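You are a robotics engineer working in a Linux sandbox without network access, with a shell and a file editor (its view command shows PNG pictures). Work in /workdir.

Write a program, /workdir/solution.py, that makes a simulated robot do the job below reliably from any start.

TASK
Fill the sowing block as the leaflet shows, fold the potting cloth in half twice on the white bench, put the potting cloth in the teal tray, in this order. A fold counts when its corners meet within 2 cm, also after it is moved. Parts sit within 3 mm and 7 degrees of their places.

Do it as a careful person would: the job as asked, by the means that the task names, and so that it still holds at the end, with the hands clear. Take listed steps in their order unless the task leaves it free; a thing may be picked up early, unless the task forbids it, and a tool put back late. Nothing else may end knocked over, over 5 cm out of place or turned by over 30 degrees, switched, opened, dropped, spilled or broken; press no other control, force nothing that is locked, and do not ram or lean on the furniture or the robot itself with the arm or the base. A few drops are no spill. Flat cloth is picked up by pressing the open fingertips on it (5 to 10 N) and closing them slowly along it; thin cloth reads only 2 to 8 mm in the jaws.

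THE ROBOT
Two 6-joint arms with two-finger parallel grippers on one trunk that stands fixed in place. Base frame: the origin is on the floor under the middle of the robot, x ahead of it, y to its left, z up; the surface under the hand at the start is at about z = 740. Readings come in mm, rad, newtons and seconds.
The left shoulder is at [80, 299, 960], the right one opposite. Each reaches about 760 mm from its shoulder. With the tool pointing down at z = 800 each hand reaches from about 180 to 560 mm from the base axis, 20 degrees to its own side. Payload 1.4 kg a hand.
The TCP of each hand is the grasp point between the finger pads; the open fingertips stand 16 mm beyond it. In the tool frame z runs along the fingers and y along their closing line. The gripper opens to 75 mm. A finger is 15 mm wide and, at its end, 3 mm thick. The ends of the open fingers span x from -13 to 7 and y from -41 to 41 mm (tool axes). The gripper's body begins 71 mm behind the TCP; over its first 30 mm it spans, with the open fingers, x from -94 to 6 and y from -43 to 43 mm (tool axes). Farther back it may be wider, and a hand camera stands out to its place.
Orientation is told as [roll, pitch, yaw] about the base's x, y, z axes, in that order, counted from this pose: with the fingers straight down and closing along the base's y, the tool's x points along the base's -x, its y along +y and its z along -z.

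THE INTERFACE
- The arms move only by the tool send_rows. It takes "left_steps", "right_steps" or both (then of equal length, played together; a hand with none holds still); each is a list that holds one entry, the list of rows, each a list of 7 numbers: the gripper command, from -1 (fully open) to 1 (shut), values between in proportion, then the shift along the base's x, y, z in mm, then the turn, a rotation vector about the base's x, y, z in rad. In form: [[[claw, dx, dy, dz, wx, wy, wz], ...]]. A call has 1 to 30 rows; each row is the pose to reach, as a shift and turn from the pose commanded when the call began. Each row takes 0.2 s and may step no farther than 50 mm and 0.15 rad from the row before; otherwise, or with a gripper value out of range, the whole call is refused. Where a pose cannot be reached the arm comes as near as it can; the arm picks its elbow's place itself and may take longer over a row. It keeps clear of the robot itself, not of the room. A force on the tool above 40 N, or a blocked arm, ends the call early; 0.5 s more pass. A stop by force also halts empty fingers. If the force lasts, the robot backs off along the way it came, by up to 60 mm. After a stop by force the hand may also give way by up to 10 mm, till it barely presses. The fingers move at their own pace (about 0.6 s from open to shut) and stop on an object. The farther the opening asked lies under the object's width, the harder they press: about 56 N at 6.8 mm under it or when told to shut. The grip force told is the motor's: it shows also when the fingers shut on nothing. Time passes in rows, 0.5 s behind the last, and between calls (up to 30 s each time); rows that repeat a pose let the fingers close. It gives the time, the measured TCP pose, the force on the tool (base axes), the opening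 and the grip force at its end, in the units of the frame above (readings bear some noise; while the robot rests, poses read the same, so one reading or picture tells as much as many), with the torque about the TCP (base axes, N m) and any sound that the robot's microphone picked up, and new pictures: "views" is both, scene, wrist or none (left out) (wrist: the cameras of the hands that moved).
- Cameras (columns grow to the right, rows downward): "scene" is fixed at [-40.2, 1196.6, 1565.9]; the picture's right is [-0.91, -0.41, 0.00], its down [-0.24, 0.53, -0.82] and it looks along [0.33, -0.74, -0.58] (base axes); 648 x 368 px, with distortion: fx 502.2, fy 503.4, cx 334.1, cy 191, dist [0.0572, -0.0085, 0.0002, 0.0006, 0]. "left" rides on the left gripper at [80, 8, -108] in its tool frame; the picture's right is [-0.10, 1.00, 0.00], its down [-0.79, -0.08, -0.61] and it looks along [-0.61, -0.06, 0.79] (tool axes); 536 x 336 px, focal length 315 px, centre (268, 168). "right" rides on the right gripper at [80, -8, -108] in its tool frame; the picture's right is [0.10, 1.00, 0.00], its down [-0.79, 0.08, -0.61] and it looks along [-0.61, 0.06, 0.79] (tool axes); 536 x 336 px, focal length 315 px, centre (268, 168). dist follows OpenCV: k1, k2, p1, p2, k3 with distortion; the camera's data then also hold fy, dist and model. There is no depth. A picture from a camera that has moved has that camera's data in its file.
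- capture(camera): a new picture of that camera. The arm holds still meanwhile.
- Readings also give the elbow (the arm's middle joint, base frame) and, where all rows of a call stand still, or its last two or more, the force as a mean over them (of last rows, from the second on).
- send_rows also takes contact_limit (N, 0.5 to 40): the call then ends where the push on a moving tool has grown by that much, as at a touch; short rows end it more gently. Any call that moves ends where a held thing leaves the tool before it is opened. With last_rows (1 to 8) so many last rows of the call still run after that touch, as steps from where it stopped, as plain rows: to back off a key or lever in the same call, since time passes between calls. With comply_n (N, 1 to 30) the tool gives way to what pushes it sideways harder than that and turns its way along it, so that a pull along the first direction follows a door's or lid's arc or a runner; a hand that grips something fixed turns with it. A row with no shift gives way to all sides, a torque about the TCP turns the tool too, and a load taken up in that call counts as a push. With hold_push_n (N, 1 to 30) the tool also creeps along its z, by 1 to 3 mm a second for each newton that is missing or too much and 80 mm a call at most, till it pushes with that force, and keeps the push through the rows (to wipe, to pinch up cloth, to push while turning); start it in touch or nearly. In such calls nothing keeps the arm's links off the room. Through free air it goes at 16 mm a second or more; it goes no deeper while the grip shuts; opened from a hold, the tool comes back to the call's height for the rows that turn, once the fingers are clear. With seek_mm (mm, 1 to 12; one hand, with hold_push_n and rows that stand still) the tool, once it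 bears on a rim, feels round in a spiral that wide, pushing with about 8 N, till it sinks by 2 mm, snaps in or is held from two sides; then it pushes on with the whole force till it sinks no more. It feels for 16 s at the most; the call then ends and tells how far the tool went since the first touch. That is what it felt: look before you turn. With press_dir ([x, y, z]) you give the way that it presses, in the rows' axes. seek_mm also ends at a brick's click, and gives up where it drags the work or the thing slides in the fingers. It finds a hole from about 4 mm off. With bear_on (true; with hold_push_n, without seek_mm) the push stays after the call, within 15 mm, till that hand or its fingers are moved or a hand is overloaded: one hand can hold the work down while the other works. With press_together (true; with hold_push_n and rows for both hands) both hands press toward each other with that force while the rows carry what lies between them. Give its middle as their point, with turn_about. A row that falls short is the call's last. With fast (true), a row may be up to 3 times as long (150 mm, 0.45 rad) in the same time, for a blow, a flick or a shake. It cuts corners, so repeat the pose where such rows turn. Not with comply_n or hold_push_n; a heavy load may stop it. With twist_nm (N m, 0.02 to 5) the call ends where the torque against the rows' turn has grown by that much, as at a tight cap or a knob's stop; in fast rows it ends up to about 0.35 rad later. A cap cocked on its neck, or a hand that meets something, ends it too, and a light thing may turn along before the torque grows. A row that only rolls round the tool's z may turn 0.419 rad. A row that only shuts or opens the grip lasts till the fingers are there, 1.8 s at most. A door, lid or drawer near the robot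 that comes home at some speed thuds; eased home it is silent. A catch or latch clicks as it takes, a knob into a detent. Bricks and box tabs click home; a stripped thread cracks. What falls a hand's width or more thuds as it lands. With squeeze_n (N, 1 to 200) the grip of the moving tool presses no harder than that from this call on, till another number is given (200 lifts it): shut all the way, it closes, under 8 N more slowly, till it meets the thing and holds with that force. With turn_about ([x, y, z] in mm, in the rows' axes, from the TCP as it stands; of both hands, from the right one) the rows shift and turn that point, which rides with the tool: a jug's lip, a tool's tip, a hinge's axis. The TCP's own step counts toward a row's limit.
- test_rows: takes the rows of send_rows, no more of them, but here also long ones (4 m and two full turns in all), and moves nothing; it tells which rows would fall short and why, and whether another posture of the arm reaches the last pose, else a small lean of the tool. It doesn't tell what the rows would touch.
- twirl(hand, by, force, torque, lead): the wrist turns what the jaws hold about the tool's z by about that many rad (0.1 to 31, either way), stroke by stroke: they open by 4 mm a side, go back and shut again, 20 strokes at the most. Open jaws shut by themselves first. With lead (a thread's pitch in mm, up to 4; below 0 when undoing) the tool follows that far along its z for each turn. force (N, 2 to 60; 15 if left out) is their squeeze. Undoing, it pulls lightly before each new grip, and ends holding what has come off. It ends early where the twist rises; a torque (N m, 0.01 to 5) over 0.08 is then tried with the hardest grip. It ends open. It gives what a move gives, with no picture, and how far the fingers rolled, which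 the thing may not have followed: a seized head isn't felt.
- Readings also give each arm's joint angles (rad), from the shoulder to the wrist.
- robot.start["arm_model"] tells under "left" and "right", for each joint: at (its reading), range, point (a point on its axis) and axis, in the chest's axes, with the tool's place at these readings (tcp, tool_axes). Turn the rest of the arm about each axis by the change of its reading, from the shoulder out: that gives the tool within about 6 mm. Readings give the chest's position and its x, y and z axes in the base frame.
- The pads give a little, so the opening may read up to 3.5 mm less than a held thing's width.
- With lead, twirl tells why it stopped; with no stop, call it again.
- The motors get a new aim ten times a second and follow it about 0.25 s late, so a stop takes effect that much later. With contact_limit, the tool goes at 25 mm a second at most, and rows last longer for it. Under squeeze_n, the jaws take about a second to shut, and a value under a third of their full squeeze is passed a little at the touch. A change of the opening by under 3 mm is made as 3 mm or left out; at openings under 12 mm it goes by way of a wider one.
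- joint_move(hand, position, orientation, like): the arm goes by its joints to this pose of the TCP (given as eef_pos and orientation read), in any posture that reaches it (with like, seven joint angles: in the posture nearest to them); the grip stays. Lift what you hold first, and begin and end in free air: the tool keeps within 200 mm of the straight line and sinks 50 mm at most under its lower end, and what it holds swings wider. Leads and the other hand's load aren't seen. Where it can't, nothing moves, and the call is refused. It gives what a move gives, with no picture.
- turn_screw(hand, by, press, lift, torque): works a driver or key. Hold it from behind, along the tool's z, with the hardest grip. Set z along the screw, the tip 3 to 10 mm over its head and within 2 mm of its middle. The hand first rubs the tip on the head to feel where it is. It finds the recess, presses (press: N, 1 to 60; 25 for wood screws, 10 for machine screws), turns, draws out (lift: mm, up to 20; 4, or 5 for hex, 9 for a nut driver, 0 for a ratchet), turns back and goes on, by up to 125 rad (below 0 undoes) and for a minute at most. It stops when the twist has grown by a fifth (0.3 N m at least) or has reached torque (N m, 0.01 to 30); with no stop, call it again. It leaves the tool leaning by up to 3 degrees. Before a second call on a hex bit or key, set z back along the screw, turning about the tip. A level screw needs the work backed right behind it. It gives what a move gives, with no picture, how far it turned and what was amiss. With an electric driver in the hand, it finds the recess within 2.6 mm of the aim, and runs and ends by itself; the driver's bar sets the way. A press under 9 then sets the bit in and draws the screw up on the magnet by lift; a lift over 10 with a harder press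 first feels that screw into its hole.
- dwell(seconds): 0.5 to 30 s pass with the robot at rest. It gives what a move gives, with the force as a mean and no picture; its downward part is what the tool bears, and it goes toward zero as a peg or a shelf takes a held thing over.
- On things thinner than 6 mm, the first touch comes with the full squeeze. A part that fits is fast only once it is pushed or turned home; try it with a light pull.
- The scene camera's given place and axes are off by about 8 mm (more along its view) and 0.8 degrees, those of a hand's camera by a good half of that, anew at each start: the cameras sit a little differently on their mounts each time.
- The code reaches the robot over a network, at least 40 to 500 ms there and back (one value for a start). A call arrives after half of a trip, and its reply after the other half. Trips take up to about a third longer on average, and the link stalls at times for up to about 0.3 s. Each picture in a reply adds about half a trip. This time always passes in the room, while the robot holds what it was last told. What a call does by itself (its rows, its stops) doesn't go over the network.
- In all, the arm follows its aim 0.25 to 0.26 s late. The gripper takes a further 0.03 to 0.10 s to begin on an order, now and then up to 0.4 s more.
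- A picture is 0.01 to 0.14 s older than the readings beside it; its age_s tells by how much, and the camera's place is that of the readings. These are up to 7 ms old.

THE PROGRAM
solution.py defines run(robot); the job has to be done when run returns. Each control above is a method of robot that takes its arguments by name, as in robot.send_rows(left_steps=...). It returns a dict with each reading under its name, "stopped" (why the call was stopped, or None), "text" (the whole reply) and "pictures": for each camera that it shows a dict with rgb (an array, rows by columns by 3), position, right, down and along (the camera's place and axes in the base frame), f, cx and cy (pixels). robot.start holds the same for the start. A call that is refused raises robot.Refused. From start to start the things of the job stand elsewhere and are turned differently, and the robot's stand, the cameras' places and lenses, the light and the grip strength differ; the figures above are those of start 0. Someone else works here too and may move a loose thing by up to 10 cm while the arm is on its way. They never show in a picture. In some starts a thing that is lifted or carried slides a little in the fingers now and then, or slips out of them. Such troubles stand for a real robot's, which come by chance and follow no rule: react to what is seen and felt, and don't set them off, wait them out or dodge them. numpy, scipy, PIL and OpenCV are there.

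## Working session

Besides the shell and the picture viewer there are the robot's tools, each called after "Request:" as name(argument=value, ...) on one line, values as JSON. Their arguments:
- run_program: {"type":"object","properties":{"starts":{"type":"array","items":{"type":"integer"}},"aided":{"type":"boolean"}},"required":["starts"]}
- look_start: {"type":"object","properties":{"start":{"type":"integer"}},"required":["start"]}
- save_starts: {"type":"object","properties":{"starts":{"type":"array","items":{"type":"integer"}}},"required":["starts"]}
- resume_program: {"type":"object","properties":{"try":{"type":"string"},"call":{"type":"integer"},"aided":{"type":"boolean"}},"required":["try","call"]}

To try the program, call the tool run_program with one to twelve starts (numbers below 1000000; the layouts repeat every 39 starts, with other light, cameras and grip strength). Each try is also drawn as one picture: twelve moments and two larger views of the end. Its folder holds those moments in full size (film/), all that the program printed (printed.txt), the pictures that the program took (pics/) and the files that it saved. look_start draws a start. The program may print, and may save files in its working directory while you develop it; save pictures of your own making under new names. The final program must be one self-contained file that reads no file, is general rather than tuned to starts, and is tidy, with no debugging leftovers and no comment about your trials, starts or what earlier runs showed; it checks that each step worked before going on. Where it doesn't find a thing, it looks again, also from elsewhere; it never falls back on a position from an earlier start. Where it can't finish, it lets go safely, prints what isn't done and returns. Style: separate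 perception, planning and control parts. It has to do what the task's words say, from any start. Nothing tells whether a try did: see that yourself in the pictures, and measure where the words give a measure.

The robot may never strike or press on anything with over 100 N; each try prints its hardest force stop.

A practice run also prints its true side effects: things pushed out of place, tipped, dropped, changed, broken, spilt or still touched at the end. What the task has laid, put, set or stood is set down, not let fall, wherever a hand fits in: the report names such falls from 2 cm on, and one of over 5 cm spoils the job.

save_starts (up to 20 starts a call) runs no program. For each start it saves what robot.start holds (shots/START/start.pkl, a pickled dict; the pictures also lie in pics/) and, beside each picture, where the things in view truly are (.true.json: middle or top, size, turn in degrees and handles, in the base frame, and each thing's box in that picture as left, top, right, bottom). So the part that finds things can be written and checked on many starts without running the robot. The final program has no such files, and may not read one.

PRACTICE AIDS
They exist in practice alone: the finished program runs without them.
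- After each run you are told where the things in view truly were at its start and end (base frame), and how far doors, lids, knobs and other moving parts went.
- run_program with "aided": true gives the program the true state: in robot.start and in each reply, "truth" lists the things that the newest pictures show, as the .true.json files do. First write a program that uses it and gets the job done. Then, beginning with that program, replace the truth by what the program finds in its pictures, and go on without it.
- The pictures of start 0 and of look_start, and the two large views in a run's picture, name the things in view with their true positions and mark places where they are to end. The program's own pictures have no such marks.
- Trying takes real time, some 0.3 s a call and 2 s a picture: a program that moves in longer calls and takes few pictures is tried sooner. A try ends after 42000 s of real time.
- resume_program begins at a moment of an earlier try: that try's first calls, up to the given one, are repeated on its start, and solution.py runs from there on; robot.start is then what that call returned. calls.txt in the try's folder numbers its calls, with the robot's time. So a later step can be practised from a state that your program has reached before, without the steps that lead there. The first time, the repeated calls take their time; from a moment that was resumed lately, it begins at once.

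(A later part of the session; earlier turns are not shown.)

Request:
run_program(starts=[2,11,12,13,16,23,55,94,133,172,211,250], aided=true)

```text
start 2: the program ran to its end; ended at 402 s after 262 calls; force stops 0; side effects: none; picture: runs/067_start2/film.png
truly, at the start (base frame, mm): sowing block middle [602.0, 335.0, 754.0], turned -88.0 degrees; red seed tube middle [461.0, 261.0, 769.0], turned 18.0 degrees; yellow seed tube middle [381.0, 247.0, 769.0], turned -112.0 degrees; blue seed tube middle [480.0, 395.0, 769.0], turned -179.0 degrees; green seed tube middle [518.0, 515.0, 769.0], turned -113.0 degrees; purple seed tube middle [424.0, 319.0, 769.0], turned -180.0 degrees; soil tamper middle [424.0, 428.0, 775.0], turned -5.0 degrees; dust blower middle [399.0, 518.0, 782.0], turned 89.0 degrees; leaf brush middle [368.0, 426.0, 781.0], turned -34.0 degrees; dropper bottle middle [464.0, 210.0, 780.0], turned 21.0 degrees; seedling dibber middle [325.0, 114.0, 784.0], turned -52.0 degrees; potting cloth middle [538.0, 19.0, 741.0], its own corners [[355.0, 180.0, 742.0], [369.0, -144.0, 741.0], [712.0, -135.0, 741.0], [698.0, 189.0, 741.0]], 100% lying open; white bench top [648.0, 50.0, 740.0], turned -90.0 degrees; teal tray top [562.0, -343.0, 744.0], turned -69.0 degrees
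truly, at the end (base frame, mm): sowing block middle [602.0, 335.0, 754.0], turned -88.0 degrees; red seed tube middle [461.0, 261.0, 769.0], turned 18.0 degrees; yellow seed tube middle [381.0, 247.0, 769.0], turned -112.0 degrees; blue seed tube middle [480.0, 395.0, 769.0], turned -179.0 degrees; green seed tube middle [518.0, 515.0, 769.0], turned -113.0 degrees; purple seed tube middle [424.0, 319.0, 769.0], turned -180.0 degrees; soil tamper middle [424.0, 428.0, 775.0], turned -5.0 degrees; dust blower middle [399.0, 518.0, 782.0], turned 89.0 degrees; leaf brush middle [368.0, 426.0, 781.0], turned -34.0 degrees; dropper bottle middle [464.0, 210.0, 780.0], turned 21.0 degrees; seedling dibber middle [190.0, 145.0, 58.0], turned -52.0 degrees; potting cloth middle [567.0, -351.0, 749.0], its own corners [[463.0, -305.0, 759.0], [467.0, -313.0, 745.0], [464.0, -308.0, 747.0], [475.0, -300.0, 758.0]], 27% lying open; white bench top [648.0, 50.0, 740.0], turned -90.0 degrees; teal tray top [562.0, -343.0, 744.0], turned -69.0 degrees; teal tray middle [562.0, -343.0, 752.0], turned -69.0 degrees

start 11: the program ran to its end; ended at 514 s after 286 calls; force stops 0; side effects: none; picture: runs/067_start11/film.png
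truly, at the start (base frame, mm): sowing block middle [598.0, 337.0, 754.0], turned -72.0 degrees; red seed tube middle [437.0, 446.0, 769.0], turned 99.0 degrees; yellow seed tube middle [401.0, 359.0, 769.0], turned -3.0 degrees; blue seed tube middle [552.0, 142.0, 769.0], turned 13.0 degrees; green seed tube middle [464.0, 218.0, 769.0], turned -7.0 degrees; purple seed tube middle [344.0, 147.0, 769.0], turned 26.0 degrees; soil tamper middle [332.0, 318.0, 775.0], turned -93.0 degrees; dust blower middle [287.0, 375.0, 782.0], turned 103.0 degrees; leaf brush middle [390.0, 304.0, 781.0], turned -36.0 degrees; dropper bottle middle [473.0, 120.0, 780.0], turned 164.0 degrees; seedling dibber middle [300.0, 211.0, 784.0], turned 17.0 degrees; potting cloth middle [457.0, -96.0, 741.0], its own corners [[272.0, 62.0, 742.0], [291.0, -261.0, 741.0], [634.0, -247.0, 741.0], [614.0, 76.0, 741.0]], 100% lying open; white bench top [598.0, -50.0, 740.0], turned -90.0 degrees; teal tray top [582.0, -432.0, 744.0], turned -78.0 degrees
truly, at the end (base frame, mm): sowing block middle [598.0, 337.0, 754.0], turned -72.0 degrees; red seed tube middle [437.0, 446.0, 769.0], turned 99.0 degrees; yellow seed tube middle [401.0, 359.0, 769.0], turned -3.0 degrees; blue seed tube middle [552.0, 142.0, 769.0], turned 13.0 degrees; leaf brush middle [390.0, 304.0, 781.0], turned -36.0 degrees; dropper bottle middle [516.0, 120.0, 755.0], turned 92.0 degrees; seedling dibber middle [300.0, 211.0, 784.0], turned 17.0 degrees; potting cloth middle [578.0, -445.0, 749.0], its own corners [[489.0, -373.0, 757.0], [497.0, -379.0, 745.0], [493.0, -377.0, 747.0], [496.0, -368.0, 756.0]], 27% lying open; white bench top [598.0, -50.0, 740.0], turned -90.0 degrees; teal tray top [582.0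, -432.0, 744.0], turned -78.0 degrees; teal tray middle [582.0, -432.0, 752.0], turned -78.0 degrees; potted blunt-leaved haworthia middle [878.0, -390.0, 778.0], turned -95.0 degrees; potted olive haworthia middle [863.0, -485.0, 787.0], turned -88.0 degrees; black point tile middle [301.0, 856.0, 766.0], turned -90.0 degrees; potted sparse haworthia middle [878.0, -580.0, 782.0], turned -81.0 degrees

start 12: the program ran to its end; ended at 487 s after 313 calls; force stops 0; side effects: none; picture: runs/067_start12/film.png
truly, at the start (base frame, mm): sowing block middle [676.0, 299.0, 754.0], turned -73.0 degrees; red seed tube middle [481.0, 439.0, 769.0], turned 110.0 degrees; yellow seed tube middle [379.0, 232.0, 769.0], turned 161.0 degrees; blue seed tube middle [474.0, 162.0, 769.0], turned 109.0 degrees; green seed tube middle [332.0, 110.0, 769.0], turned 102.0 degrees; purple seed tube middle [336.0, 291.0, 769.0], turned 71.0 degrees; soil tamper middle [529.0, 166.0, 775.0], turned 84.0 degrees; dust blower middle [478.0, 251.0, 782.0], turned -126.0 degrees; leaf brush middle [537.0, 346.0, 781.0], turned -121.0 degrees; dropper bottle middle [431.0, 111.0, 780.0], turned -172.0 degrees; seedling dibber middle [367.0, 346.0, 784.0], turned 129.0 degrees; potting cloth middle [532.0, -103.0, 741.0], its own corners [[341.0, 47.0, 742.0], [373.0, -275.0, 741.0], [714.0, -247.0, 741.0], [682.0, 75.0, 741.0]], 100% lying open; white bench top [648.0, -50.0, 740.0], turned -90.0 degrees; teal tray top [624.0, -404.0, 744.0], turned -89.0 degrees
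truly, at the end (base frame, mm): sowing block middle [676.0, 299.0, 754.0], turned -73.0 degrees; red seed tube middle [481.0, 439.0, 769.0], turned 110.0 degrees; purple seed tube middle [336.0, 291.0, 769.0], turned 71.0 degrees; soil tamper middle [529.0, 166.0, 775.0], turned 84.0 degrees; dust blower middle [478.0, 251.0, 782.0], turned -126.0 degrees; leaf brush middle [537.0, 346.0, 781.0], turned -121.0 degrees; seedling dibber middle [367.0, 346.0, 784.0], turned 129.0 degrees; potting cloth middle [625.0, -409.0, 749.0], its own corners [[542.0, -332.0, 757.0], [548.0, -337.0, 745.0], [547.0, -333.0, 747.0], [551.0, -326.0, 757.0]], 26% lying open; white bench top [648.0, -50.0, 740.0], turned -90.0 degrees; teal tray top [624.0, -404.0, 744.0], turned -89.0 degrees; teal tray middle [624.0, -404.0, 752.0], turned -89.0 degrees; potted blunt-leaved haworthia middle [928.0, -390.0, 778.0], turned -95.0 degrees; potted olive haworthia middle [913.0, -485.0, 787.0], turned -88.0 degrees; black point tile middle [351.0, 856.0, 766.0], turned -90.0 degrees

start 13: the program ran to its end; ended at 561 s after 284 calls; force stops 0; side effects: none; picture: runs/067_start13/film.png
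truly, at the start (base frame, mm): sowing block middle [623.0, 280.0, 754.0], turned -88.0 degrees; red seed tube middle [672.0, 474.0, 769.0], turned 107.0 degrees; yellow seed tube middle [474.0, 239.0, 769.0], turned 177.0 degrees; blue seed tube middle [526.0, 207.0, 769.0], turned 41.0 degrees; green seed tube middle [496.0, 316.0, 769.0], turned -158.0 degrees; purple seed tube middle [453.0, 480.0, 769.0], turned 36.0 degrees; soil tamper middle [341.0, 192.0, 775.0], turned -159.0 degrees; dust blower middle [434.0, 379.0, 782.0], turned -24.0 degrees; leaf brush middle [400.0, 163.0, 781.0], turned -118.0 degrees; dropper bottle middle [465.0, 160.0, 780.0], turned 138.0 degrees; seedling dibber middle [386.0, 468.0, 784.0], turned -163.0 degrees; potting cloth middle [562.0, -51.0, 741.0], its own corners [[371.0, 99.0, 742.0], [403.0, -223.0, 741.0], [744.0, -195.0, 741.0], [712.0, 127.0, 741.0]], 100% lying open; white bench top [648.0, 0.0, 740.0], turned -90.0 degrees; teal tray top [611.0, -352.0, 744.0], turned -95.0 degrees
truly, at the end (base frame, mm): sowing block middle [623.0, 280.0, 754.0], turned -88.0 degrees; red seed tube middle [672.0, 474.0, 769.0], turned 107.0 degrees; yellow seed tube middle [474.0, 239.0, 769.0], turned 177.0 degrees; blue seed tube middle [526.0, 207.0, 769.0], turned 41.0 degrees; green seed tube middle [496.0, 316.0, 769.0], turned -158.0 degrees; purple seed tube middle [453.0, 480.0, 769.0], turned 36.0 degrees; soil tamper middle [341.0, 192.0, 775.0], turned -159.0 degrees; dust blower middle [434.0, 379.0, 782.0], turned -24.0 degrees; leaf brush middle [400.0, 163.0, 781.0], turned -118.0 degrees; dropper bottle middle [465.0, 160.0, 780.0], turned 138.0 degrees; seedling dibber middle [386.0, 468.0, 784.0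], turned -163.0 degrees; potting cloth middle [606.0, -369.0, 749.0], its own corners [[521.0, -296.0, 758.0], [527.0, -301.0, 745.0], [523.0, -298.0, 747.0], [529.0, -292.0, 757.0]], 25% lying open; white bench top [648.0, 0.0, 740.0], turned -90.0 degrees; teal tray top [610.0, -353.0, 744.0], turned -95.0 degrees; teal tray middle [610.0, -353.0, 752.0], turned -95.0 degrees; potted blunt-leaved haworthia middle [928.0, -340.0, 778.0], turned -95.0 degrees

start 16: the program ran to its end; ended at 519 s after 335 calls; force stops 0; side effects: none; picture: runs/067_start16/film.png
truly, at the start (base frame, mm): sowing block middle [499.0, 247.0, 754.0], turned -96.0 degrees; red seed tube middle [197.0, 170.0, 769.0], turned -68.0 degrees; yellow seed tube middle [308.0, 392.0, 769.0], turned 50.0 degrees; blue seed tube middle [356.0, 390.0, 769.0], turned -172.0 degrees; green seed tube middle [210.0, 452.0, 769.0], turned -107.0 degrees; purple seed tube middle [184.0, 294.0, 769.0], turned -54.0 degrees; soil tamper middle [307.0, 143.0, 775.0], turned 129.0 degrees; dust blower middle [359.0, 301.0, 782.0], turned -43.0 degrees; leaf brush middle [221.0, 356.0, 781.0], turned 102.0 degrees; dropper bottle middle [277.0, 293.0, 780.0], turned -9.0 degrees; seedling dibber middle [312.0, 219.0, 784.0], turned -116.0 degrees; potting cloth middle [379.0, -95.0, 741.0], its own corners [[187.0, 54.0, 742.0], [221.0, -268.0, 741.0], [562.0, -238.0, 741.0], [528.0, 84.0, 741.0]], 100% lying open; white bench top [498.0, -50.0, 740.0], turned -90.0 degrees; teal tray top [497.0, -458.0, 744.0], turned -101.0 degrees
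truly, at the end (base frame, mm): sowing block middle [499.0, 247.0, 754.0], turned -96.0 degrees; red seed tube middle [197.0, 170.0, 769.0], turned -68.0 degrees; yellow seed tube middle [308.0, 392.0, 769.0], turned 50.0 degrees; blue seed tube middle [356.0, 390.0, 769.0], turned -172.0 degrees; green seed tube middle [210.0, 452.0, 769.0], turned -107.0 degrees; purple seed tube middle [184.0, 294.0, 769.0], turned -54.0 degrees; soil tamper middle [307.0, 143.0, 775.0], turned 129.0 degrees; dust blower middle [359.0, 301.0, 782.0], turned -43.0 degrees; leaf brush middle [221.0, 356.0, 781.0], turned 102.0 degrees; dropper bottle middle [277.0, 293.0, 780.0], turned -9.0 degrees; seedling dibber middle [312.0, 219.0, 784.0], turned -116.0 degrees; potting cloth middle [493.0, -472.0, 749.0], its own corners [[414.0, -395.0, 757.0], [428.0, -392.0, 745.0], [419.0, -390.0, 746.0], [423.0, -381.0, 758.0]], 27% lying open; white bench top [498.0, -50.0, 740.0], turned -90.0 degrees; teal tray top [497.0, -458.0, 744.0], turned -101.0 degrees; teal tray middle [497.0, -458.0, 752.0], turned -101.0 degrees; potted olive haworthia middle [763.0, -485.0, 787.0], turned -88.0 degrees

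start 23: the program ran to its end; ended at 486 s after 296 calls; force stops 0; side effects: sow brush on the floor; picture: runs/067_start23/film.png
truly, at the start (base frame, mm): sowing block middle [634.0, 317.0, 754.0], turned -136.0 degrees; red seed tube middle [496.0, 102.0, 769.0], turned 103.0 degrees; yellow seed tube middle [463.0, 477.0, 769.0], turned 175.0 degrees; blue seed tube middle [445.0, 114.0, 769.0], turned -31.0 degrees; green seed tube middle [361.0, 245.0, 769.0], turned -168.0 degrees; purple seed tube middle [336.0, 317.0, 769.0], turned -143.0 degrees; soil tamper middle [465.0, 384.0, 775.0], turned 179.0 degrees; dust blower middle [400.0, 183.0, 782.0], turned -84.0 degrees; leaf brush middle [358.0, 111.0, 781.0], turned 102.0 degrees; dropper bottle middle [421.0, 236.0, 780.0], turned -96.0 degrees; seedling dibber middle [405.0, 337.0, 784.0], turned 12.0 degrees; potting cloth middle [574.0, -100.0, 741.0], its own corners [[385.0, 53.0, 742.0], [412.0, -269.0, 741.0], [754.0, -246.0, 741.0], [727.0, 76.0, 741.0]], 100% lying open; white bench top [648.0, -50.0, 740.0], turned -90.0 degrees; teal tray top [640.0, -447.0, 744.0], turned -96.0 degrees
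truly, at the end (base frame, mm): sowing block middle [634.0, 317.0, 754.0], turned -136.0 degrees; red seed tube middle [499.0, 104.0, 769.0], turned 101.0 degrees; yellow seed tube middle [463.0, 477.0, 769.0], turned 175.0 degrees; soil tamper middle [465.0, 384.0, 775.0], turned 179.0 degrees; dropper bottle middle [421.0, 236.0, 780.0], turned -96.0 degrees; seedling dibber middle [405.0, 337.0, 784.0], turned 12.0 degrees; potting cloth middle [640.0, -458.0, 749.0], its own corners [[582.0, -362.0, 758.0], [583.0, -369.0, 745.0], [581.0, -365.0, 747.0], [589.0, -360.0, 757.0]], 27% lying open; white bench top [648.0, -50.0, 740.0], turned -90.0 degrees; teal tray top [640.0, -447.0, 744.0], turned -96.0 degrees; teal tray middle [640.0, -447.0, 752.0], turned -96.0 degrees; potted blunt-leaved haworthia middle [928.0, -390.0, 778.0], turned -95.0 degrees; potted olive haworthia middle [913.0, -485.0, 787.0], turned -88.0 degrees; potted sparse haworthia middle [928.0, -580.0, 782.0], turned -81.0 degrees; black point tile middle [351.0, 856.0, 766.0], turned -90.0 degrees

start 55: the program ran to its end; ended at 527 s after 323 calls; force stops 0; side effects: none; picture: runs/067_start55/film.png
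truly, at the start (base frame, mm): sowing block middle [499.0, 247.0, 754.0], turned -96.0 degrees; red seed tube middle [197.0, 170.0, 769.0], turned -68.0 degrees; yellow seed tube middle [308.0, 392.0, 769.0], turned 50.0 degrees; blue seed tube middle [356.0, 390.0, 769.0], turned -172.0 degrees; green seed tube middle [210.0, 452.0, 769.0], turned -107.0 degrees; purple seed tube middle [184.0, 294.0, 769.0], turned -54.0 degrees; soil tamper middle [307.0, 143.0, 775.0], turned 129.0 degrees; dust blower middle [359.0, 301.0, 782.0], turned -43.0 degrees; leaf brush middle [221.0, 356.0, 781.0], turned 102.0 degrees; dropper bottle middle [277.0, 293.0, 780.0], turned -9.0 degrees; seedling dibber middle [312.0, 219.0, 784.0], turned -116.0 degrees; potting cloth middle [379.0, -95.0, 741.0], its own corners [[187.0, 54.0, 742.0], [221.0, -268.0, 741.0], [562.0, -238.0, 741.0], [528.0, 84.0, 741.0]], 100% lying open; white bench top [498.0, -50.0, 740.0], turned -90.0 degrees; sowing leaflet middle [720.0, 210.0, 873.0], turned -87.0 degrees
truly, at the end (base frame, mm): sowing block middle [499.0, 247.0, 754.0], turned -96.0 degrees; yellow seed tube middle [308.0, 392.0, 769.0], turned 50.0 degrees; blue seed tube middle [356.0, 390.0, 769.0], turned -172.0 degrees; green seed tube middle [210.0, 452.0, 769.0], turned -107.0 degrees; purple seed tube middle [184.0, 294.0, 769.0], turned -54.0 degrees; soil tamper middle [307.0, 143.0, 775.0], turned 129.0 degrees; dust blower middle [359.0, 301.0, 782.0], turned -43.0 degrees; leaf brush middle [221.0, 356.0, 781.0], turned 102.0 degrees; dropper bottle middle [277.0, 293.0, 780.0], turned -9.0 degrees; seedling dibber middle [312.0, 219.0, 784.0], turned -116.0 degrees; potting cloth middle [491.0, -467.0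, 749.0], its own corners [[415.0, -385.0, 759.0], [418.0, -390.0, 745.0], [415.0, -387.0, 747.0], [418.0, -383.0, 758.0]], 26% lying open; white bench top [498.0, -50.0, 740.0], turned -90.0 degrees; teal tray top [497.0, -458.0, 744.0], turned -101.0 degrees; teal tray middle [497.0, -458.0, 752.0], turned -101.0 degrees; potted olive haworthia middle [763.0, -485.0, 787.0], turned -88.0 degrees; potted blunt-leaved haworthia middle [778.0, -390.0, 778.0], turned -95.0 degrees

start 94: the program ran to its end; ended at 467 s after 300 calls; force stops 0; side effects: none; picture: runs/067_start94/film.png
truly, at the start (base frame, mm): sowing block middle [499.0, 247.0, 754.0], turned -96.0 degrees; red seed tube middle [197.0, 170.0, 769.0], turned -68.0 degrees; yellow seed tube middle [308.0, 392.0, 769.0], turned 50.0 degrees; blue seed tube middle [356.0, 390.0, 769.0], turned -172.0 degrees; green seed tube middle [210.0, 452.0, 769.0], turned -107.0 degrees; purple seed tube middle [184.0, 294.0, 769.0], turned -54.0 degrees; soil tamper middle [307.0, 143.0, 775.0], turned 129.0 degrees; dust blower middle [359.0, 301.0, 782.0], turned -43.0 degrees; leaf brush middle [221.0, 356.0, 781.0], turned 102.0 degrees; dropper bottle middle [277.0, 293.0, 780.0], turned -9.0 degrees; seedling dibber middle [312.0, 219.0, 784.0], turned -116.0 degrees; potting cloth middle [379.0, -95.0, 741.0], its own corners [[187.0, 54.0, 742.0], [221.0, -268.0, 741.0], [562.0, -238.0, 741.0], [528.0, 84.0, 741.0]], 100% lying open; white bench top [498.0, -50.0, 740.0], turned -90.0 degrees
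truly, at the end (base frame, mm): sowing block middle [499.0, 247.0, 754.0], turned -96.0 degrees; red seed tube middle [197.0, 170.0, 769.0], turned -68.0 degrees; yellow seed tube middle [308.0, 392.0, 769.0], turned 50.0 degrees; blue seed tube middle [356.0, 390.0, 769.0], turned -172.0 degrees; green seed tube middle [210.0, 452.0, 769.0], turned -107.0 degrees; purple seed tube middle [184.0, 294.0, 769.0], turned -54.0 degrees; soil tamper middle [307.0, 143.0, 775.0], turned 129.0 degrees; dust blower middle [359.0, 301.0, 782.0], turned -43.0 degrees; leaf brush middle [221.0, 356.0, 781.0], turned 102.0 degrees; dropper bottle middle [277.0, 293.0, 780.0], turned -9.0 degrees; seedling dibber middle [312.0, 219.0, 784.0], turned -116.0 degrees; potting cloth middle [493.0, -468.0, 749.0], its own corners [[413.0, -386.0, 753.0], [422.0, -390.0, 745.0], [421.0, -384.0, 747.0], [423.0, -377.0, 749.0]], 27% lying open; white bench top [498.0, -50.0, 740.0], turned -90.0 degrees; teal tray top [497.0, -458.0, 744.0], turned -101.0 degrees; teal tray middle [497.0, -458.0, 752.0], turned -101.0 degrees; potted olive haworthia middle [763.0, -485.0, 787.0], turned -88.0 degrees

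start 133: the program ran to its end; ended at 577 s after 301 calls; force stops 0; side effects: none; picture: runs/067_start133/film.png
truly, at the start (base frame, mm): sowing block middle [499.0, 247.0, 754.0], turned -96.0 degrees; red seed tube middle [197.0, 170.0, 769.0], turned -68.0 degrees; yellow seed tube middle [308.0, 392.0, 769.0], turned 50.0 degrees; blue seed tube middle [356.0, 390.0, 769.0], turned -172.0 degrees; green seed tube middle [210.0, 452.0, 769.0], turned -107.0 degrees; purple seed tube middle [184.0, 294.0, 769.0], turned -54.0 degrees; soil tamper middle [307.0, 143.0, 775.0], turned 129.0 degrees; dust blower middle [359.0, 301.0, 782.0], turned -43.0 degrees; leaf brush middle [221.0, 356.0, 781.0], turned 102.0 degrees; dropper bottle middle [277.0, 293.0, 780.0], turned -9.0 degrees; seedling dibber middle [312.0, 219.0, 784.0], turned -116.0 degrees; potting cloth middle [379.0, -95.0, 741.0], its own corners [[187.0, 54.0, 742.0], [221.0, -268.0, 741.0], [562.0, -238.0, 741.0], [528.0, 84.0, 741.0]], 100% lying open; white bench top [498.0, -50.0, 740.0], turned -90.0 degrees; teal tray top [497.0, -458.0, 744.0], turned -101.0 degrees
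truly, at the end (base frame, mm): sowing block middle [499.0, 247.0, 754.0], turned -96.0 degrees; yellow seed tube middle [308.0, 392.0, 769.0], turned 50.0 degrees; blue seed tube middle [356.0, 390.0, 769.0], turned -172.0 degrees; green seed tube middle [210.0, 452.0, 769.0], turned -107.0 degrees; purple seed tube middle [184.0, 294.0, 769.0], turned -54.0 degrees; soil tamper middle [307.0, 143.0, 775.0], turned 129.0 degrees; dust blower middle [359.0, 301.0, 782.0], turned -43.0 degrees; leaf brush middle [221.0, 356.0, 781.0], turned 102.0 degrees; dropper bottle middle [277.0, 293.0, 780.0], turned -9.0 degrees; seedling dibber middle [312.0, 219.0, 784.0], turned -116.0 degrees; potting cloth middle [496.0, -466.0, 749.0], its own corners [[425.0, -378.0, 760.0], [430.0, -382.0, 745.0], [429.0, -379.0, 747.0], [436.0, -375.0, 754.0]], 27% lying open; teal tray top [497.0, -458.0, 744.0], turned -101.0 degrees; teal tray middle [497.0, -458.0, 752.0], turned -101.0 degrees; potted olive haworthia middle [763.0, -485.0, 787.0], turned -88.0 degrees; potted blunt-leaved haworthia middle [778.0, -390.0, 778.0], turned -95.0 degrees; potted sparse haworthia middle [778.0, -580.0, 782.0], turned -81.0 degrees

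start 172: the program ran to its end; ended at 673 s after 364 calls; force stops 0; side effects: none; picture: runs/067_start172/film.png
truly, at the start (base frame, mm): sowing block middle [499.0, 247.0, 754.0], turned -96.0 degrees; red seed tube middle [197.0, 170.0, 769.0], turned -68.0 degrees; yellow seed tube middle [308.0, 392.0, 769.0], turned 50.0 degrees; blue seed tube middle [356.0, 390.0, 769.0], turned -172.0 degrees; green seed tube middle [210.0, 452.0, 769.0], turned -107.0 degrees; purple seed tube middle [184.0, 294.0, 769.0], turned -54.0 degrees; soil tamper middle [307.0, 143.0, 775.0], turned 129.0 degrees; dust blower middle [359.0, 301.0, 782.0], turned -43.0 degrees; leaf brush middle [221.0, 356.0, 781.0], turned 102.0 degrees; dropper bottle middle [277.0, 293.0, 780.0], turned -9.0 degrees; seedling dibber middle [312.0, 219.0, 784.0], turned -116.0 degrees; potting cloth middle [379.0, -95.0, 741.0], its own corners [[187.0, 54.0, 742.0], [221.0, -268.0, 741.0], [562.0, -238.0, 741.0], [528.0, 84.0, 741.0]], 100% lying open; white bench top [498.0, -50.0, 740.0], turned -90.0 degrees; sowing leaflet middle [720.0, 210.0, 873.0], turned -87.0 degrees
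truly, at the end (base frame, mm): sowing block middle [499.0, 247.0, 754.0], turned -96.0 degrees; red seed tube middle [197.0, 170.0, 769.0], turned -68.0 degrees; yellow seed tube middle [308.0, 392.0, 769.0], turned 50.0 degrees; blue seed tube middle [356.0, 390.0, 769.0], turned -172.0 degrees; green seed tube middle [210.0, 452.0, 769.0], turned -107.0 degrees; purple seed tube middle [184.0, 294.0, 769.0], turned -54.0 degrees; soil tamper middle [307.0, 143.0, 775.0], turned 129.0 degrees; dust blower middle [359.0, 301.0, 782.0], turned -43.0 degrees; leaf brush middle [221.0, 356.0, 781.0], turned 102.0 degrees; dropper bottle middle [277.0, 293.0, 780.0], turned -9.0 degrees; seedling dibber middle [312.0, 219.0, 784.0], turned -116.0 degrees; potting cloth middle [489.0, -467.0, 749.0], its own corners [[413.0, -383.0, 757.0], [419.0, -388.0, 745.0], [416.0, -385.0, 747.0], [422.0, -381.0, 756.0]], 27% lying open; white bench top [498.0, -50.0, 740.0], turned -90.0 degrees; teal tray top [497.0, -458.0, 744.0], turned -101.0 degrees; teal tray middle [497.0, -458.0, 752.0], turned -101.0 degrees; potted olive haworthia middle [763.0, -485.0, 787.0], turned -88.0 degrees

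start 211: the program ran to its end; ended at 497 s after 324 calls; force stops 0; side effects: none; picture: runs/067_start211/film.png
truly, at the start (base frame, mm): sowing block middle [499.0, 247.0, 754.0], turned -96.0 degrees; red seed tube middle [197.0, 170.0, 769.0], turned -68.0 degrees; yellow seed tube middle [308.0, 392.0, 769.0], turned 50.0 degrees; blue seed tube middle [356.0, 390.0, 769.0], turned -172.0 degrees; green seed tube middle [210.0, 452.0, 769.0], turned -107.0 degrees; purple seed tube middle [184.0, 294.0, 769.0], turned -54.0 degrees; soil tamper middle [307.0, 143.0, 775.0], turned 129.0 degrees; dust blower middle [359.0, 301.0, 782.0], turned -43.0 degrees; leaf brush middle [221.0, 356.0, 781.0], turned 102.0 degrees; dropper bottle middle [277.0, 293.0, 780.0], turned -9.0 degrees; seedling dibber middle [312.0, 219.0, 784.0], turned -116.0 degrees; potting cloth middle [379.0, -95.0, 741.0], its own corners [[187.0, 54.0, 742.0], [221.0, -268.0, 741.0], [562.0, -238.0, 741.0], [528.0, 84.0, 741.0]], 100% lying open; white bench top [498.0, -50.0, 740.0], turned -90.0 degrees
truly, at the end (base frame, mm): sowing block middle [499.0, 247.0, 754.0], turned -96.0 degrees; yellow seed tube middle [308.0, 392.0, 769.0], turned 50.0 degrees; blue seed tube middle [356.0, 390.0, 769.0], turned -172.0 degrees; green seed tube middle [210.0, 452.0, 769.0], turned -107.0 degrees; purple seed tube middle [184.0, 294.0, 769.0], turned -54.0 degrees; dust blower middle [359.0, 301.0, 782.0], turned -43.0 degrees; leaf brush middle [221.0, 356.0, 781.0], turned 102.0 degrees; dropper bottle middle [277.0, 293.0, 780.0], turned -9.0 degrees; seedling dibber middle [312.0, 219.0, 784.0], turned -116.0 degrees; potting cloth middle [487.0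, -466.0, 749.0], its own corners [[408.0, -384.0, 758.0], [416.0, -387.0, 745.0], [413.0, -384.0, 747.0], [416.0, -382.0, 757.0]], 27% lying open; white bench top [498.0, -50.0, 740.0], turned -90.0 degrees; teal tray top [497.0, -458.0, 744.0], turned -101.0 degrees; teal tray middle [497.0, -458.0, 752.0], turned -101.0 degrees; potted olive haworthia middle [763.0, -485.0, 787.0], turned -88.0 degrees; potted blunt-leaved haworthia middle [778.0, -390.0, 778.0], turned -95.0 degrees; potted sparse haworthia middle [778.0, -580.0, 782.0], turned -81.0 degrees

start 250: the program ran to its end; ended at 457 s after 293 calls; force stops 0; side effects: none; picture: runs/067_start250/film.png
truly, at the start (base frame, mm): sowing block middle [499.0, 247.0, 754.0], turned -96.0 degrees; red seed tube middle [197.0, 170.0, 769.0], turned -68.0 degrees; yellow seed tube middle [308.0, 392.0, 769.0], turned 50.0 degrees; blue seed tube middle [356.0, 390.0, 769.0], turned -172.0 degrees; green seed tube middle [210.0, 452.0, 769.0], turned -107.0 degrees; purple seed tube middle [184.0, 294.0, 769.0], turned -54.0 degrees; soil tamper middle [307.0, 143.0, 775.0], turned 129.0 degrees; dust blower middle [359.0, 301.0, 782.0], turned -43.0 degrees; leaf brush middle [221.0, 356.0, 781.0], turned 102.0 degrees; dropper bottle middle [277.0, 293.0, 780.0], turned -9.0 degrees; seedling dibber middle [312.0, 219.0, 784.0], turned -116.0 degrees; potting cloth middle [379.0, -95.0, 741.0], its own corners [[187.0, 54.0, 742.0], [221.0, -268.0, 741.0], [562.0, -238.0, 741.0], [528.0, 84.0, 741.0]], 100% lying open; white bench top [498.0, -50.0, 740.0], turned -90.0 degrees; sowing leaflet middle [720.0, 210.0, 873.0], turned -87.0 degrees
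truly, at the end (base frame, mm): sowing block middle [499.0, 247.0, 754.0], turned -96.0 degrees; red seed tube middle [197.0, 170.0, 769.0], turned -68.0 degrees; yellow seed tube middle [308.0, 392.0, 769.0], turned 50.0 degrees; blue seed tube middle [356.0, 390.0, 769.0], turned -172.0 degrees; green seed tube middle [210.0, 452.0, 769.0], turned -107.0 degrees; purple seed tube middle [184.0, 294.0, 769.0], turned -54.0 degrees; soil tamper middle [307.0, 143.0, 775.0], turned 129.0 degrees; dust blower middle [359.0, 301.0, 782.0], turned -43.0 degrees; leaf brush middle [221.0, 356.0, 781.0], turned 102.0 degrees; dropper bottle middle [277.0, 293.0, 780.0], turned -9.0 degrees; seedling dibber middle [312.0, 219.0, 784.0], turned -116.0 degrees; potting cloth middle [487.0, -465.0, 748.0], its own corners [[410.0, -382.0, 759.0], [410.0, -388.0, 745.0], [411.0, -384.0, 747.0], [419.0, -378.0, 752.0]], 27% lying open; teal tray top [496.0, -459.0, 744.0], turned -101.0 degrees; teal tray middle [496.0, -459.0, 752.0], turned -101.0 degrees; potted olive haworthia middle [763.0, -485.0, 787.0], turned -88.0 degrees; potted blunt-leaved haworthia middle [778.0, -390.0, 778.0], turned -95.0 degrees
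```

```bash
cd /workdir; python3 dev/sp.py 067 fold,gripped,tray,patted; grep -h "gentle\|pat \|haul" runs/067_start*/log.txt | cut -c1-200 | head -70; wc -l src/*.py
```

```text
2    g2.9/4.7 | fold 20/16 4,-2,13 5,-14,11 -4,-2,-2 | G2.3 | gripped 19/15 2,-2,12 0,-15,11 -3,-1,-2 | tray 21/15 1,0,15 3,-14,12 -6,-1,-2 | patted 20/15 -1,3,12 11,8,11 3,-5,-2
11   g4.2/4.7 | fold 16/12 9,-1,8 11,-3,9 -1,-4,-1 | G2.6 | gripped 14/11 6,0,7 10,-4,8 0,-5,-2 | tray 18/10 1,3,14 8,-3,9 -2,-4,-2 | patted 16/11 -4,4,10 3,9,9 4,-2,-2
12   g3.1/3.6 | fold 17/13 2,0,14 8,-4,10 -5,-2,-2 | G3.2 | gripped 17/12 -1,1,14 7,-2,10 -5,-3,-2 | tray 18/11 -1,4,15 7,-3,10 -4,-1,-2 | patted 17/11 -5,1,10 4,7,10 1,-4,-2
13   g3.9/3.7 | fold 16/11 5,-2,10 7,-8,10 -3,-5,-2 | G2.8 | gripped 15/10 4,-2,10 5,-9,10 -3,-4,-2 | tray 16/9 2,2,11 6,-6,11 -3,-4,-2 | patted 15/9 -2,2,11 6,6,10 4,-3,-2
16   g3.8/3.8 | fold 19/15 -2,1,11 12,-3,14 2,-10,-1 | G0.0 | gripped 19/15 -2,1,11 12,-5,14 1,-10,-1 | G4.1 | gripped 18/15 -4,1,11 10,-4,14 1,-10,-1 | tray 19/15 -6,4,11 8,-3,14 0,-9,-1 | patted 19/17 -5,-5,11 4,9,12 9,-2,-1
23   g4.0/4.3 | fold 15/9 1,-5,11 5,-7,10 -3,-3,-2 | G2.9 | gripped 14/9 3,-3,11 6,-6,9 -2,-4,-2 | tray 17/9 2,1,14 7,-5,10 -2,-3,-2 | patted 16/11 1,3,11 8,5,10 2,-4,-2
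55   g4.0/3.5 | fold 15/6 3,-5,12 5,-4,10 -1,-4,-2 | G3.0 | gripped 15/6 1,-3,13 5,-5,10 -2,-3,-2 | tray 16/7 2,0,13 4,-3,12 -3,-3,-2 | patted 15/7 0,2,12 3,4,11 3,-3,-2
94   g9.3/4.5 | fold 16/16 -6,6,7 8,-2,3 -5,-1,-2 | G2.6 | gripped 16/15 -5,5,8 7,-3,2 -6,-2,-2 | tray 15/14 -2,8,9 8,0,1 -6,-1,-2 | patted 14/13 -8,-2,6 2,7,2 1,-6,-2
133  g3.0/8.8 | fold 15/11 1,2,12 6,-7,7 -3,-2,-2 | G3.5 | gripped 16/11 1,2,13 6,-7,7 -2,-2,-2 | tray 17/12 0,4,14 6,-6,7 -3,-2,-2 | patted 16/11 -4,1,13 7,4,7 1,-3,-2
172  g4.2/3.4 | fold 13/9 2,0,10 6,-7,9 -1,-3,-2 | G3.8 | gripped 13/9 2,0,10 6,-7,9 -1,-3,-2 | tray 15/9 2,2,11 5,-6,9 -3,-3,-2 | patted 14/9 -3,2,10 6,4,9 3,-3,-2
211  g5.5/4.9 | fold 14/5 0,1,11 3,-4,10 -1,-3,-2 | G2.0 | gripped 15/5 0,2,12 2,-3,10 -1,-3,-2 | tray 16/9 -1,5,11 2,-3,10 -3,-3,-2 | patted 16/9 -5,0,11 3,2,10 3,-3,-2
250  g3.7/4.8 | fold 16/14 3,-3,12 6,-9,4 -5,0,-2 | G2.1 | gripped 15/14 0,-1,12 4,-9,4 -5,2,-2 | tray 16/13 1,1,13 7,-7,5 -4,1,-2 | patted 15/13 -1,2,12 8,6,5 -1,-4,-2
[174 324s] haul 10.7 [412, -89, -5, 25, 0, -43, 57, 31, -4]
[206 383s] haul 1.5 [544, -185, 91, 4, -2, 28, 32, 40, 10]
[236 438s] haul 1.1 [547, -184, 92, 7, -9, 22, 29, 38, 14]
[247 455s]   gentle 3.4
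[270 491s] pat 0.0 [-10.   0.   0.]
[231 366s] haul 12.4 [410, -62, -9, 27, -1, -41, 67, 44, 26]
[262 421s] haul 0.6 [624, -144, 93, 0, -3, 29, 36, 39, 20]
[273 436s]   gentle 4.4
[297 468s] pat 0.0 [-4. 14. -0.]
[201 407s] haul 10.1 [417, -58, -2, 26, 0, -44, 65, 39, 17]
[232 472s] haul 0.7 [594, -93, 77, 6, 8, 24, 30, 39, 21]
[245 497s]   gentle 5.0
[269 538s] pat 0.0 [-0.  4. -0.]
[181 357s] haul 9.7 [353, -143, -8, 14, 12, -32, 12, 16, 6]
[214 426s] haul 2.0 [517, -212, 79, 2, 4, 18, 17, 37, 21]
[246 488s] haul 1.2 [526, -203, 79, 2, 3, 10, 16, 38, 22]
[258 510s]   gentle 3.5
[282 549s] pat 0.0 [-13.   0.   0.]
[184 296s] haul 12.5 [340, -99, -14, 14, 9, 12, 32, 83, 35]
[215 348s] haul 1.4 [507, -200, 88, 1, 2, 12, 16, 38, 20]
[247 400s] haul 0.3 [528, -188, 78, 1, 2, 16, 16, 40, 21]
[259 416s]   gentle 0.0
[284 451s] haul 0.4 [528, -184, 77, 2, 2, 13, 17, 40, 22]
[296 469s]   gentle 4.1
[320 501s] pat 0.0 [-14.   0.   0.]
[182 344s] haul 12.5 [355, -121, -14, 18, 5, 17, 35, 83, 56]
[215 411s] haul 2.0 [514, -211, 80, 2, 4, 17, 18, 37, 22]
[245 467s] haul 1.8 [516, -209, 80, 2, 4, 17, 18, 37, 22]
[276 524s] haul 1.7 [517, -209, 80, 3, 3, 17, 18, 37, 22]
[309 585s] haul 1.1 [524, -203, 79, 2, 2, 15, 16, 39, 21]
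[322 608s]   gentle 3.8
[346 647s] pat 0.0 [-15.   0.   0.]
[181 282s] haul 13.2 [417, -48, -9, 16, -9, -40, 54, 42, 25]
[212 336s] haul 0.3 [493, -102, 91, 4, 1, 26, 33, 40, 18]
[223 352s]   gentle 4.4
[246 384s] pat 0.0 [-2.  0.  0.]
[179 279s] haul 9.5 [345, -140, -8, 13, 10, -30, 9, 11, 2]
[211 336s] haul 1.4 [508, -209, 78, 3, 5, 18, 18, 38, 22]
[241 384s] haul 1.4 [510, -209, 78, 2, 4, 18, 17, 38, 21]
[273 432s] haul 1.3 [514, -209, 80, 2, 3, 17, 16, 39, 21]
[284 447s]   gentle 2.9
[308 479s] pat 0.0 [-15.   0.   0.]
[212 354s] haul 11.8 [397, -73, -4, 30, -4, -44, 79, 37, 61]
[244 416s] haul 0.5 [688, -191, 75, 2, -4, 26, 36, 40, 19]
[255 432s]   gentle 3.2
[279 465s] pat 0.1 [-8. 20.  0.]
[178 284s] haul 9.3 [357, -166, -3, 16, 8, -21, 11, 17, 10]
[210 341s] haul 1.1 [510, -199, 75, 4, 6, 19, 19, 39, 22]
[241 391s] haul 0.8 [522, -196, 74, 4, 5, 15, 18, 39, 22]
[252 406s]   gentle 2.1
[276 437s] pat 0.0 [-14.   0.   0.]
[171 284s] haul 10.2 [353, -146, -10, 16, 14, -35, 15, 18, 10]
[204 345s] haul 1.4 [509, -209, 77, 4, 6, 19, 19, 37, 22]
[238 402s] haul 1.6 [513, -209, 80, 3, 5, 18, 18, 37, 22]
[270 455s] haul 1.0 [521, -205, 77, 4, 3, 16, 16, 37, 21]
[281 470s]   gentle 3.0
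[305 505s] pat 0.0 [-14.   0.   0.]
[182 291s] haul 12.5 [354, -125, -17, 16, 7, 15, 35, 83, 49]
[216 351s] haul 1.9 [515, -214, 79, 3, 5, 18, 18, 36, 22]
[249 402s] haul 0.7 [526, -204, 80, 2, 3, 14, 17, 38, 22]
[261 418s]   gentle 3.8
[285 450s] pat 0.0 [-14.   0.   0.]
   153 src/00_head.py
   149 src/10_things.py
    90 src/12_parts.py
   318 src/20_see.py
   111 src/25_seeparts.py
    94 src/28_seecloth.py
   135 src/40_plan.py
   161 src/44_grasps.py
   455 src/46_folds.py
   173 src/60_control.py
    79 src/64_press.py
   197 src/70_survey.py
   172 src/74_fill.py
    86 src/76_watch.py
   203 src/78_fold.py
  2576 total
```

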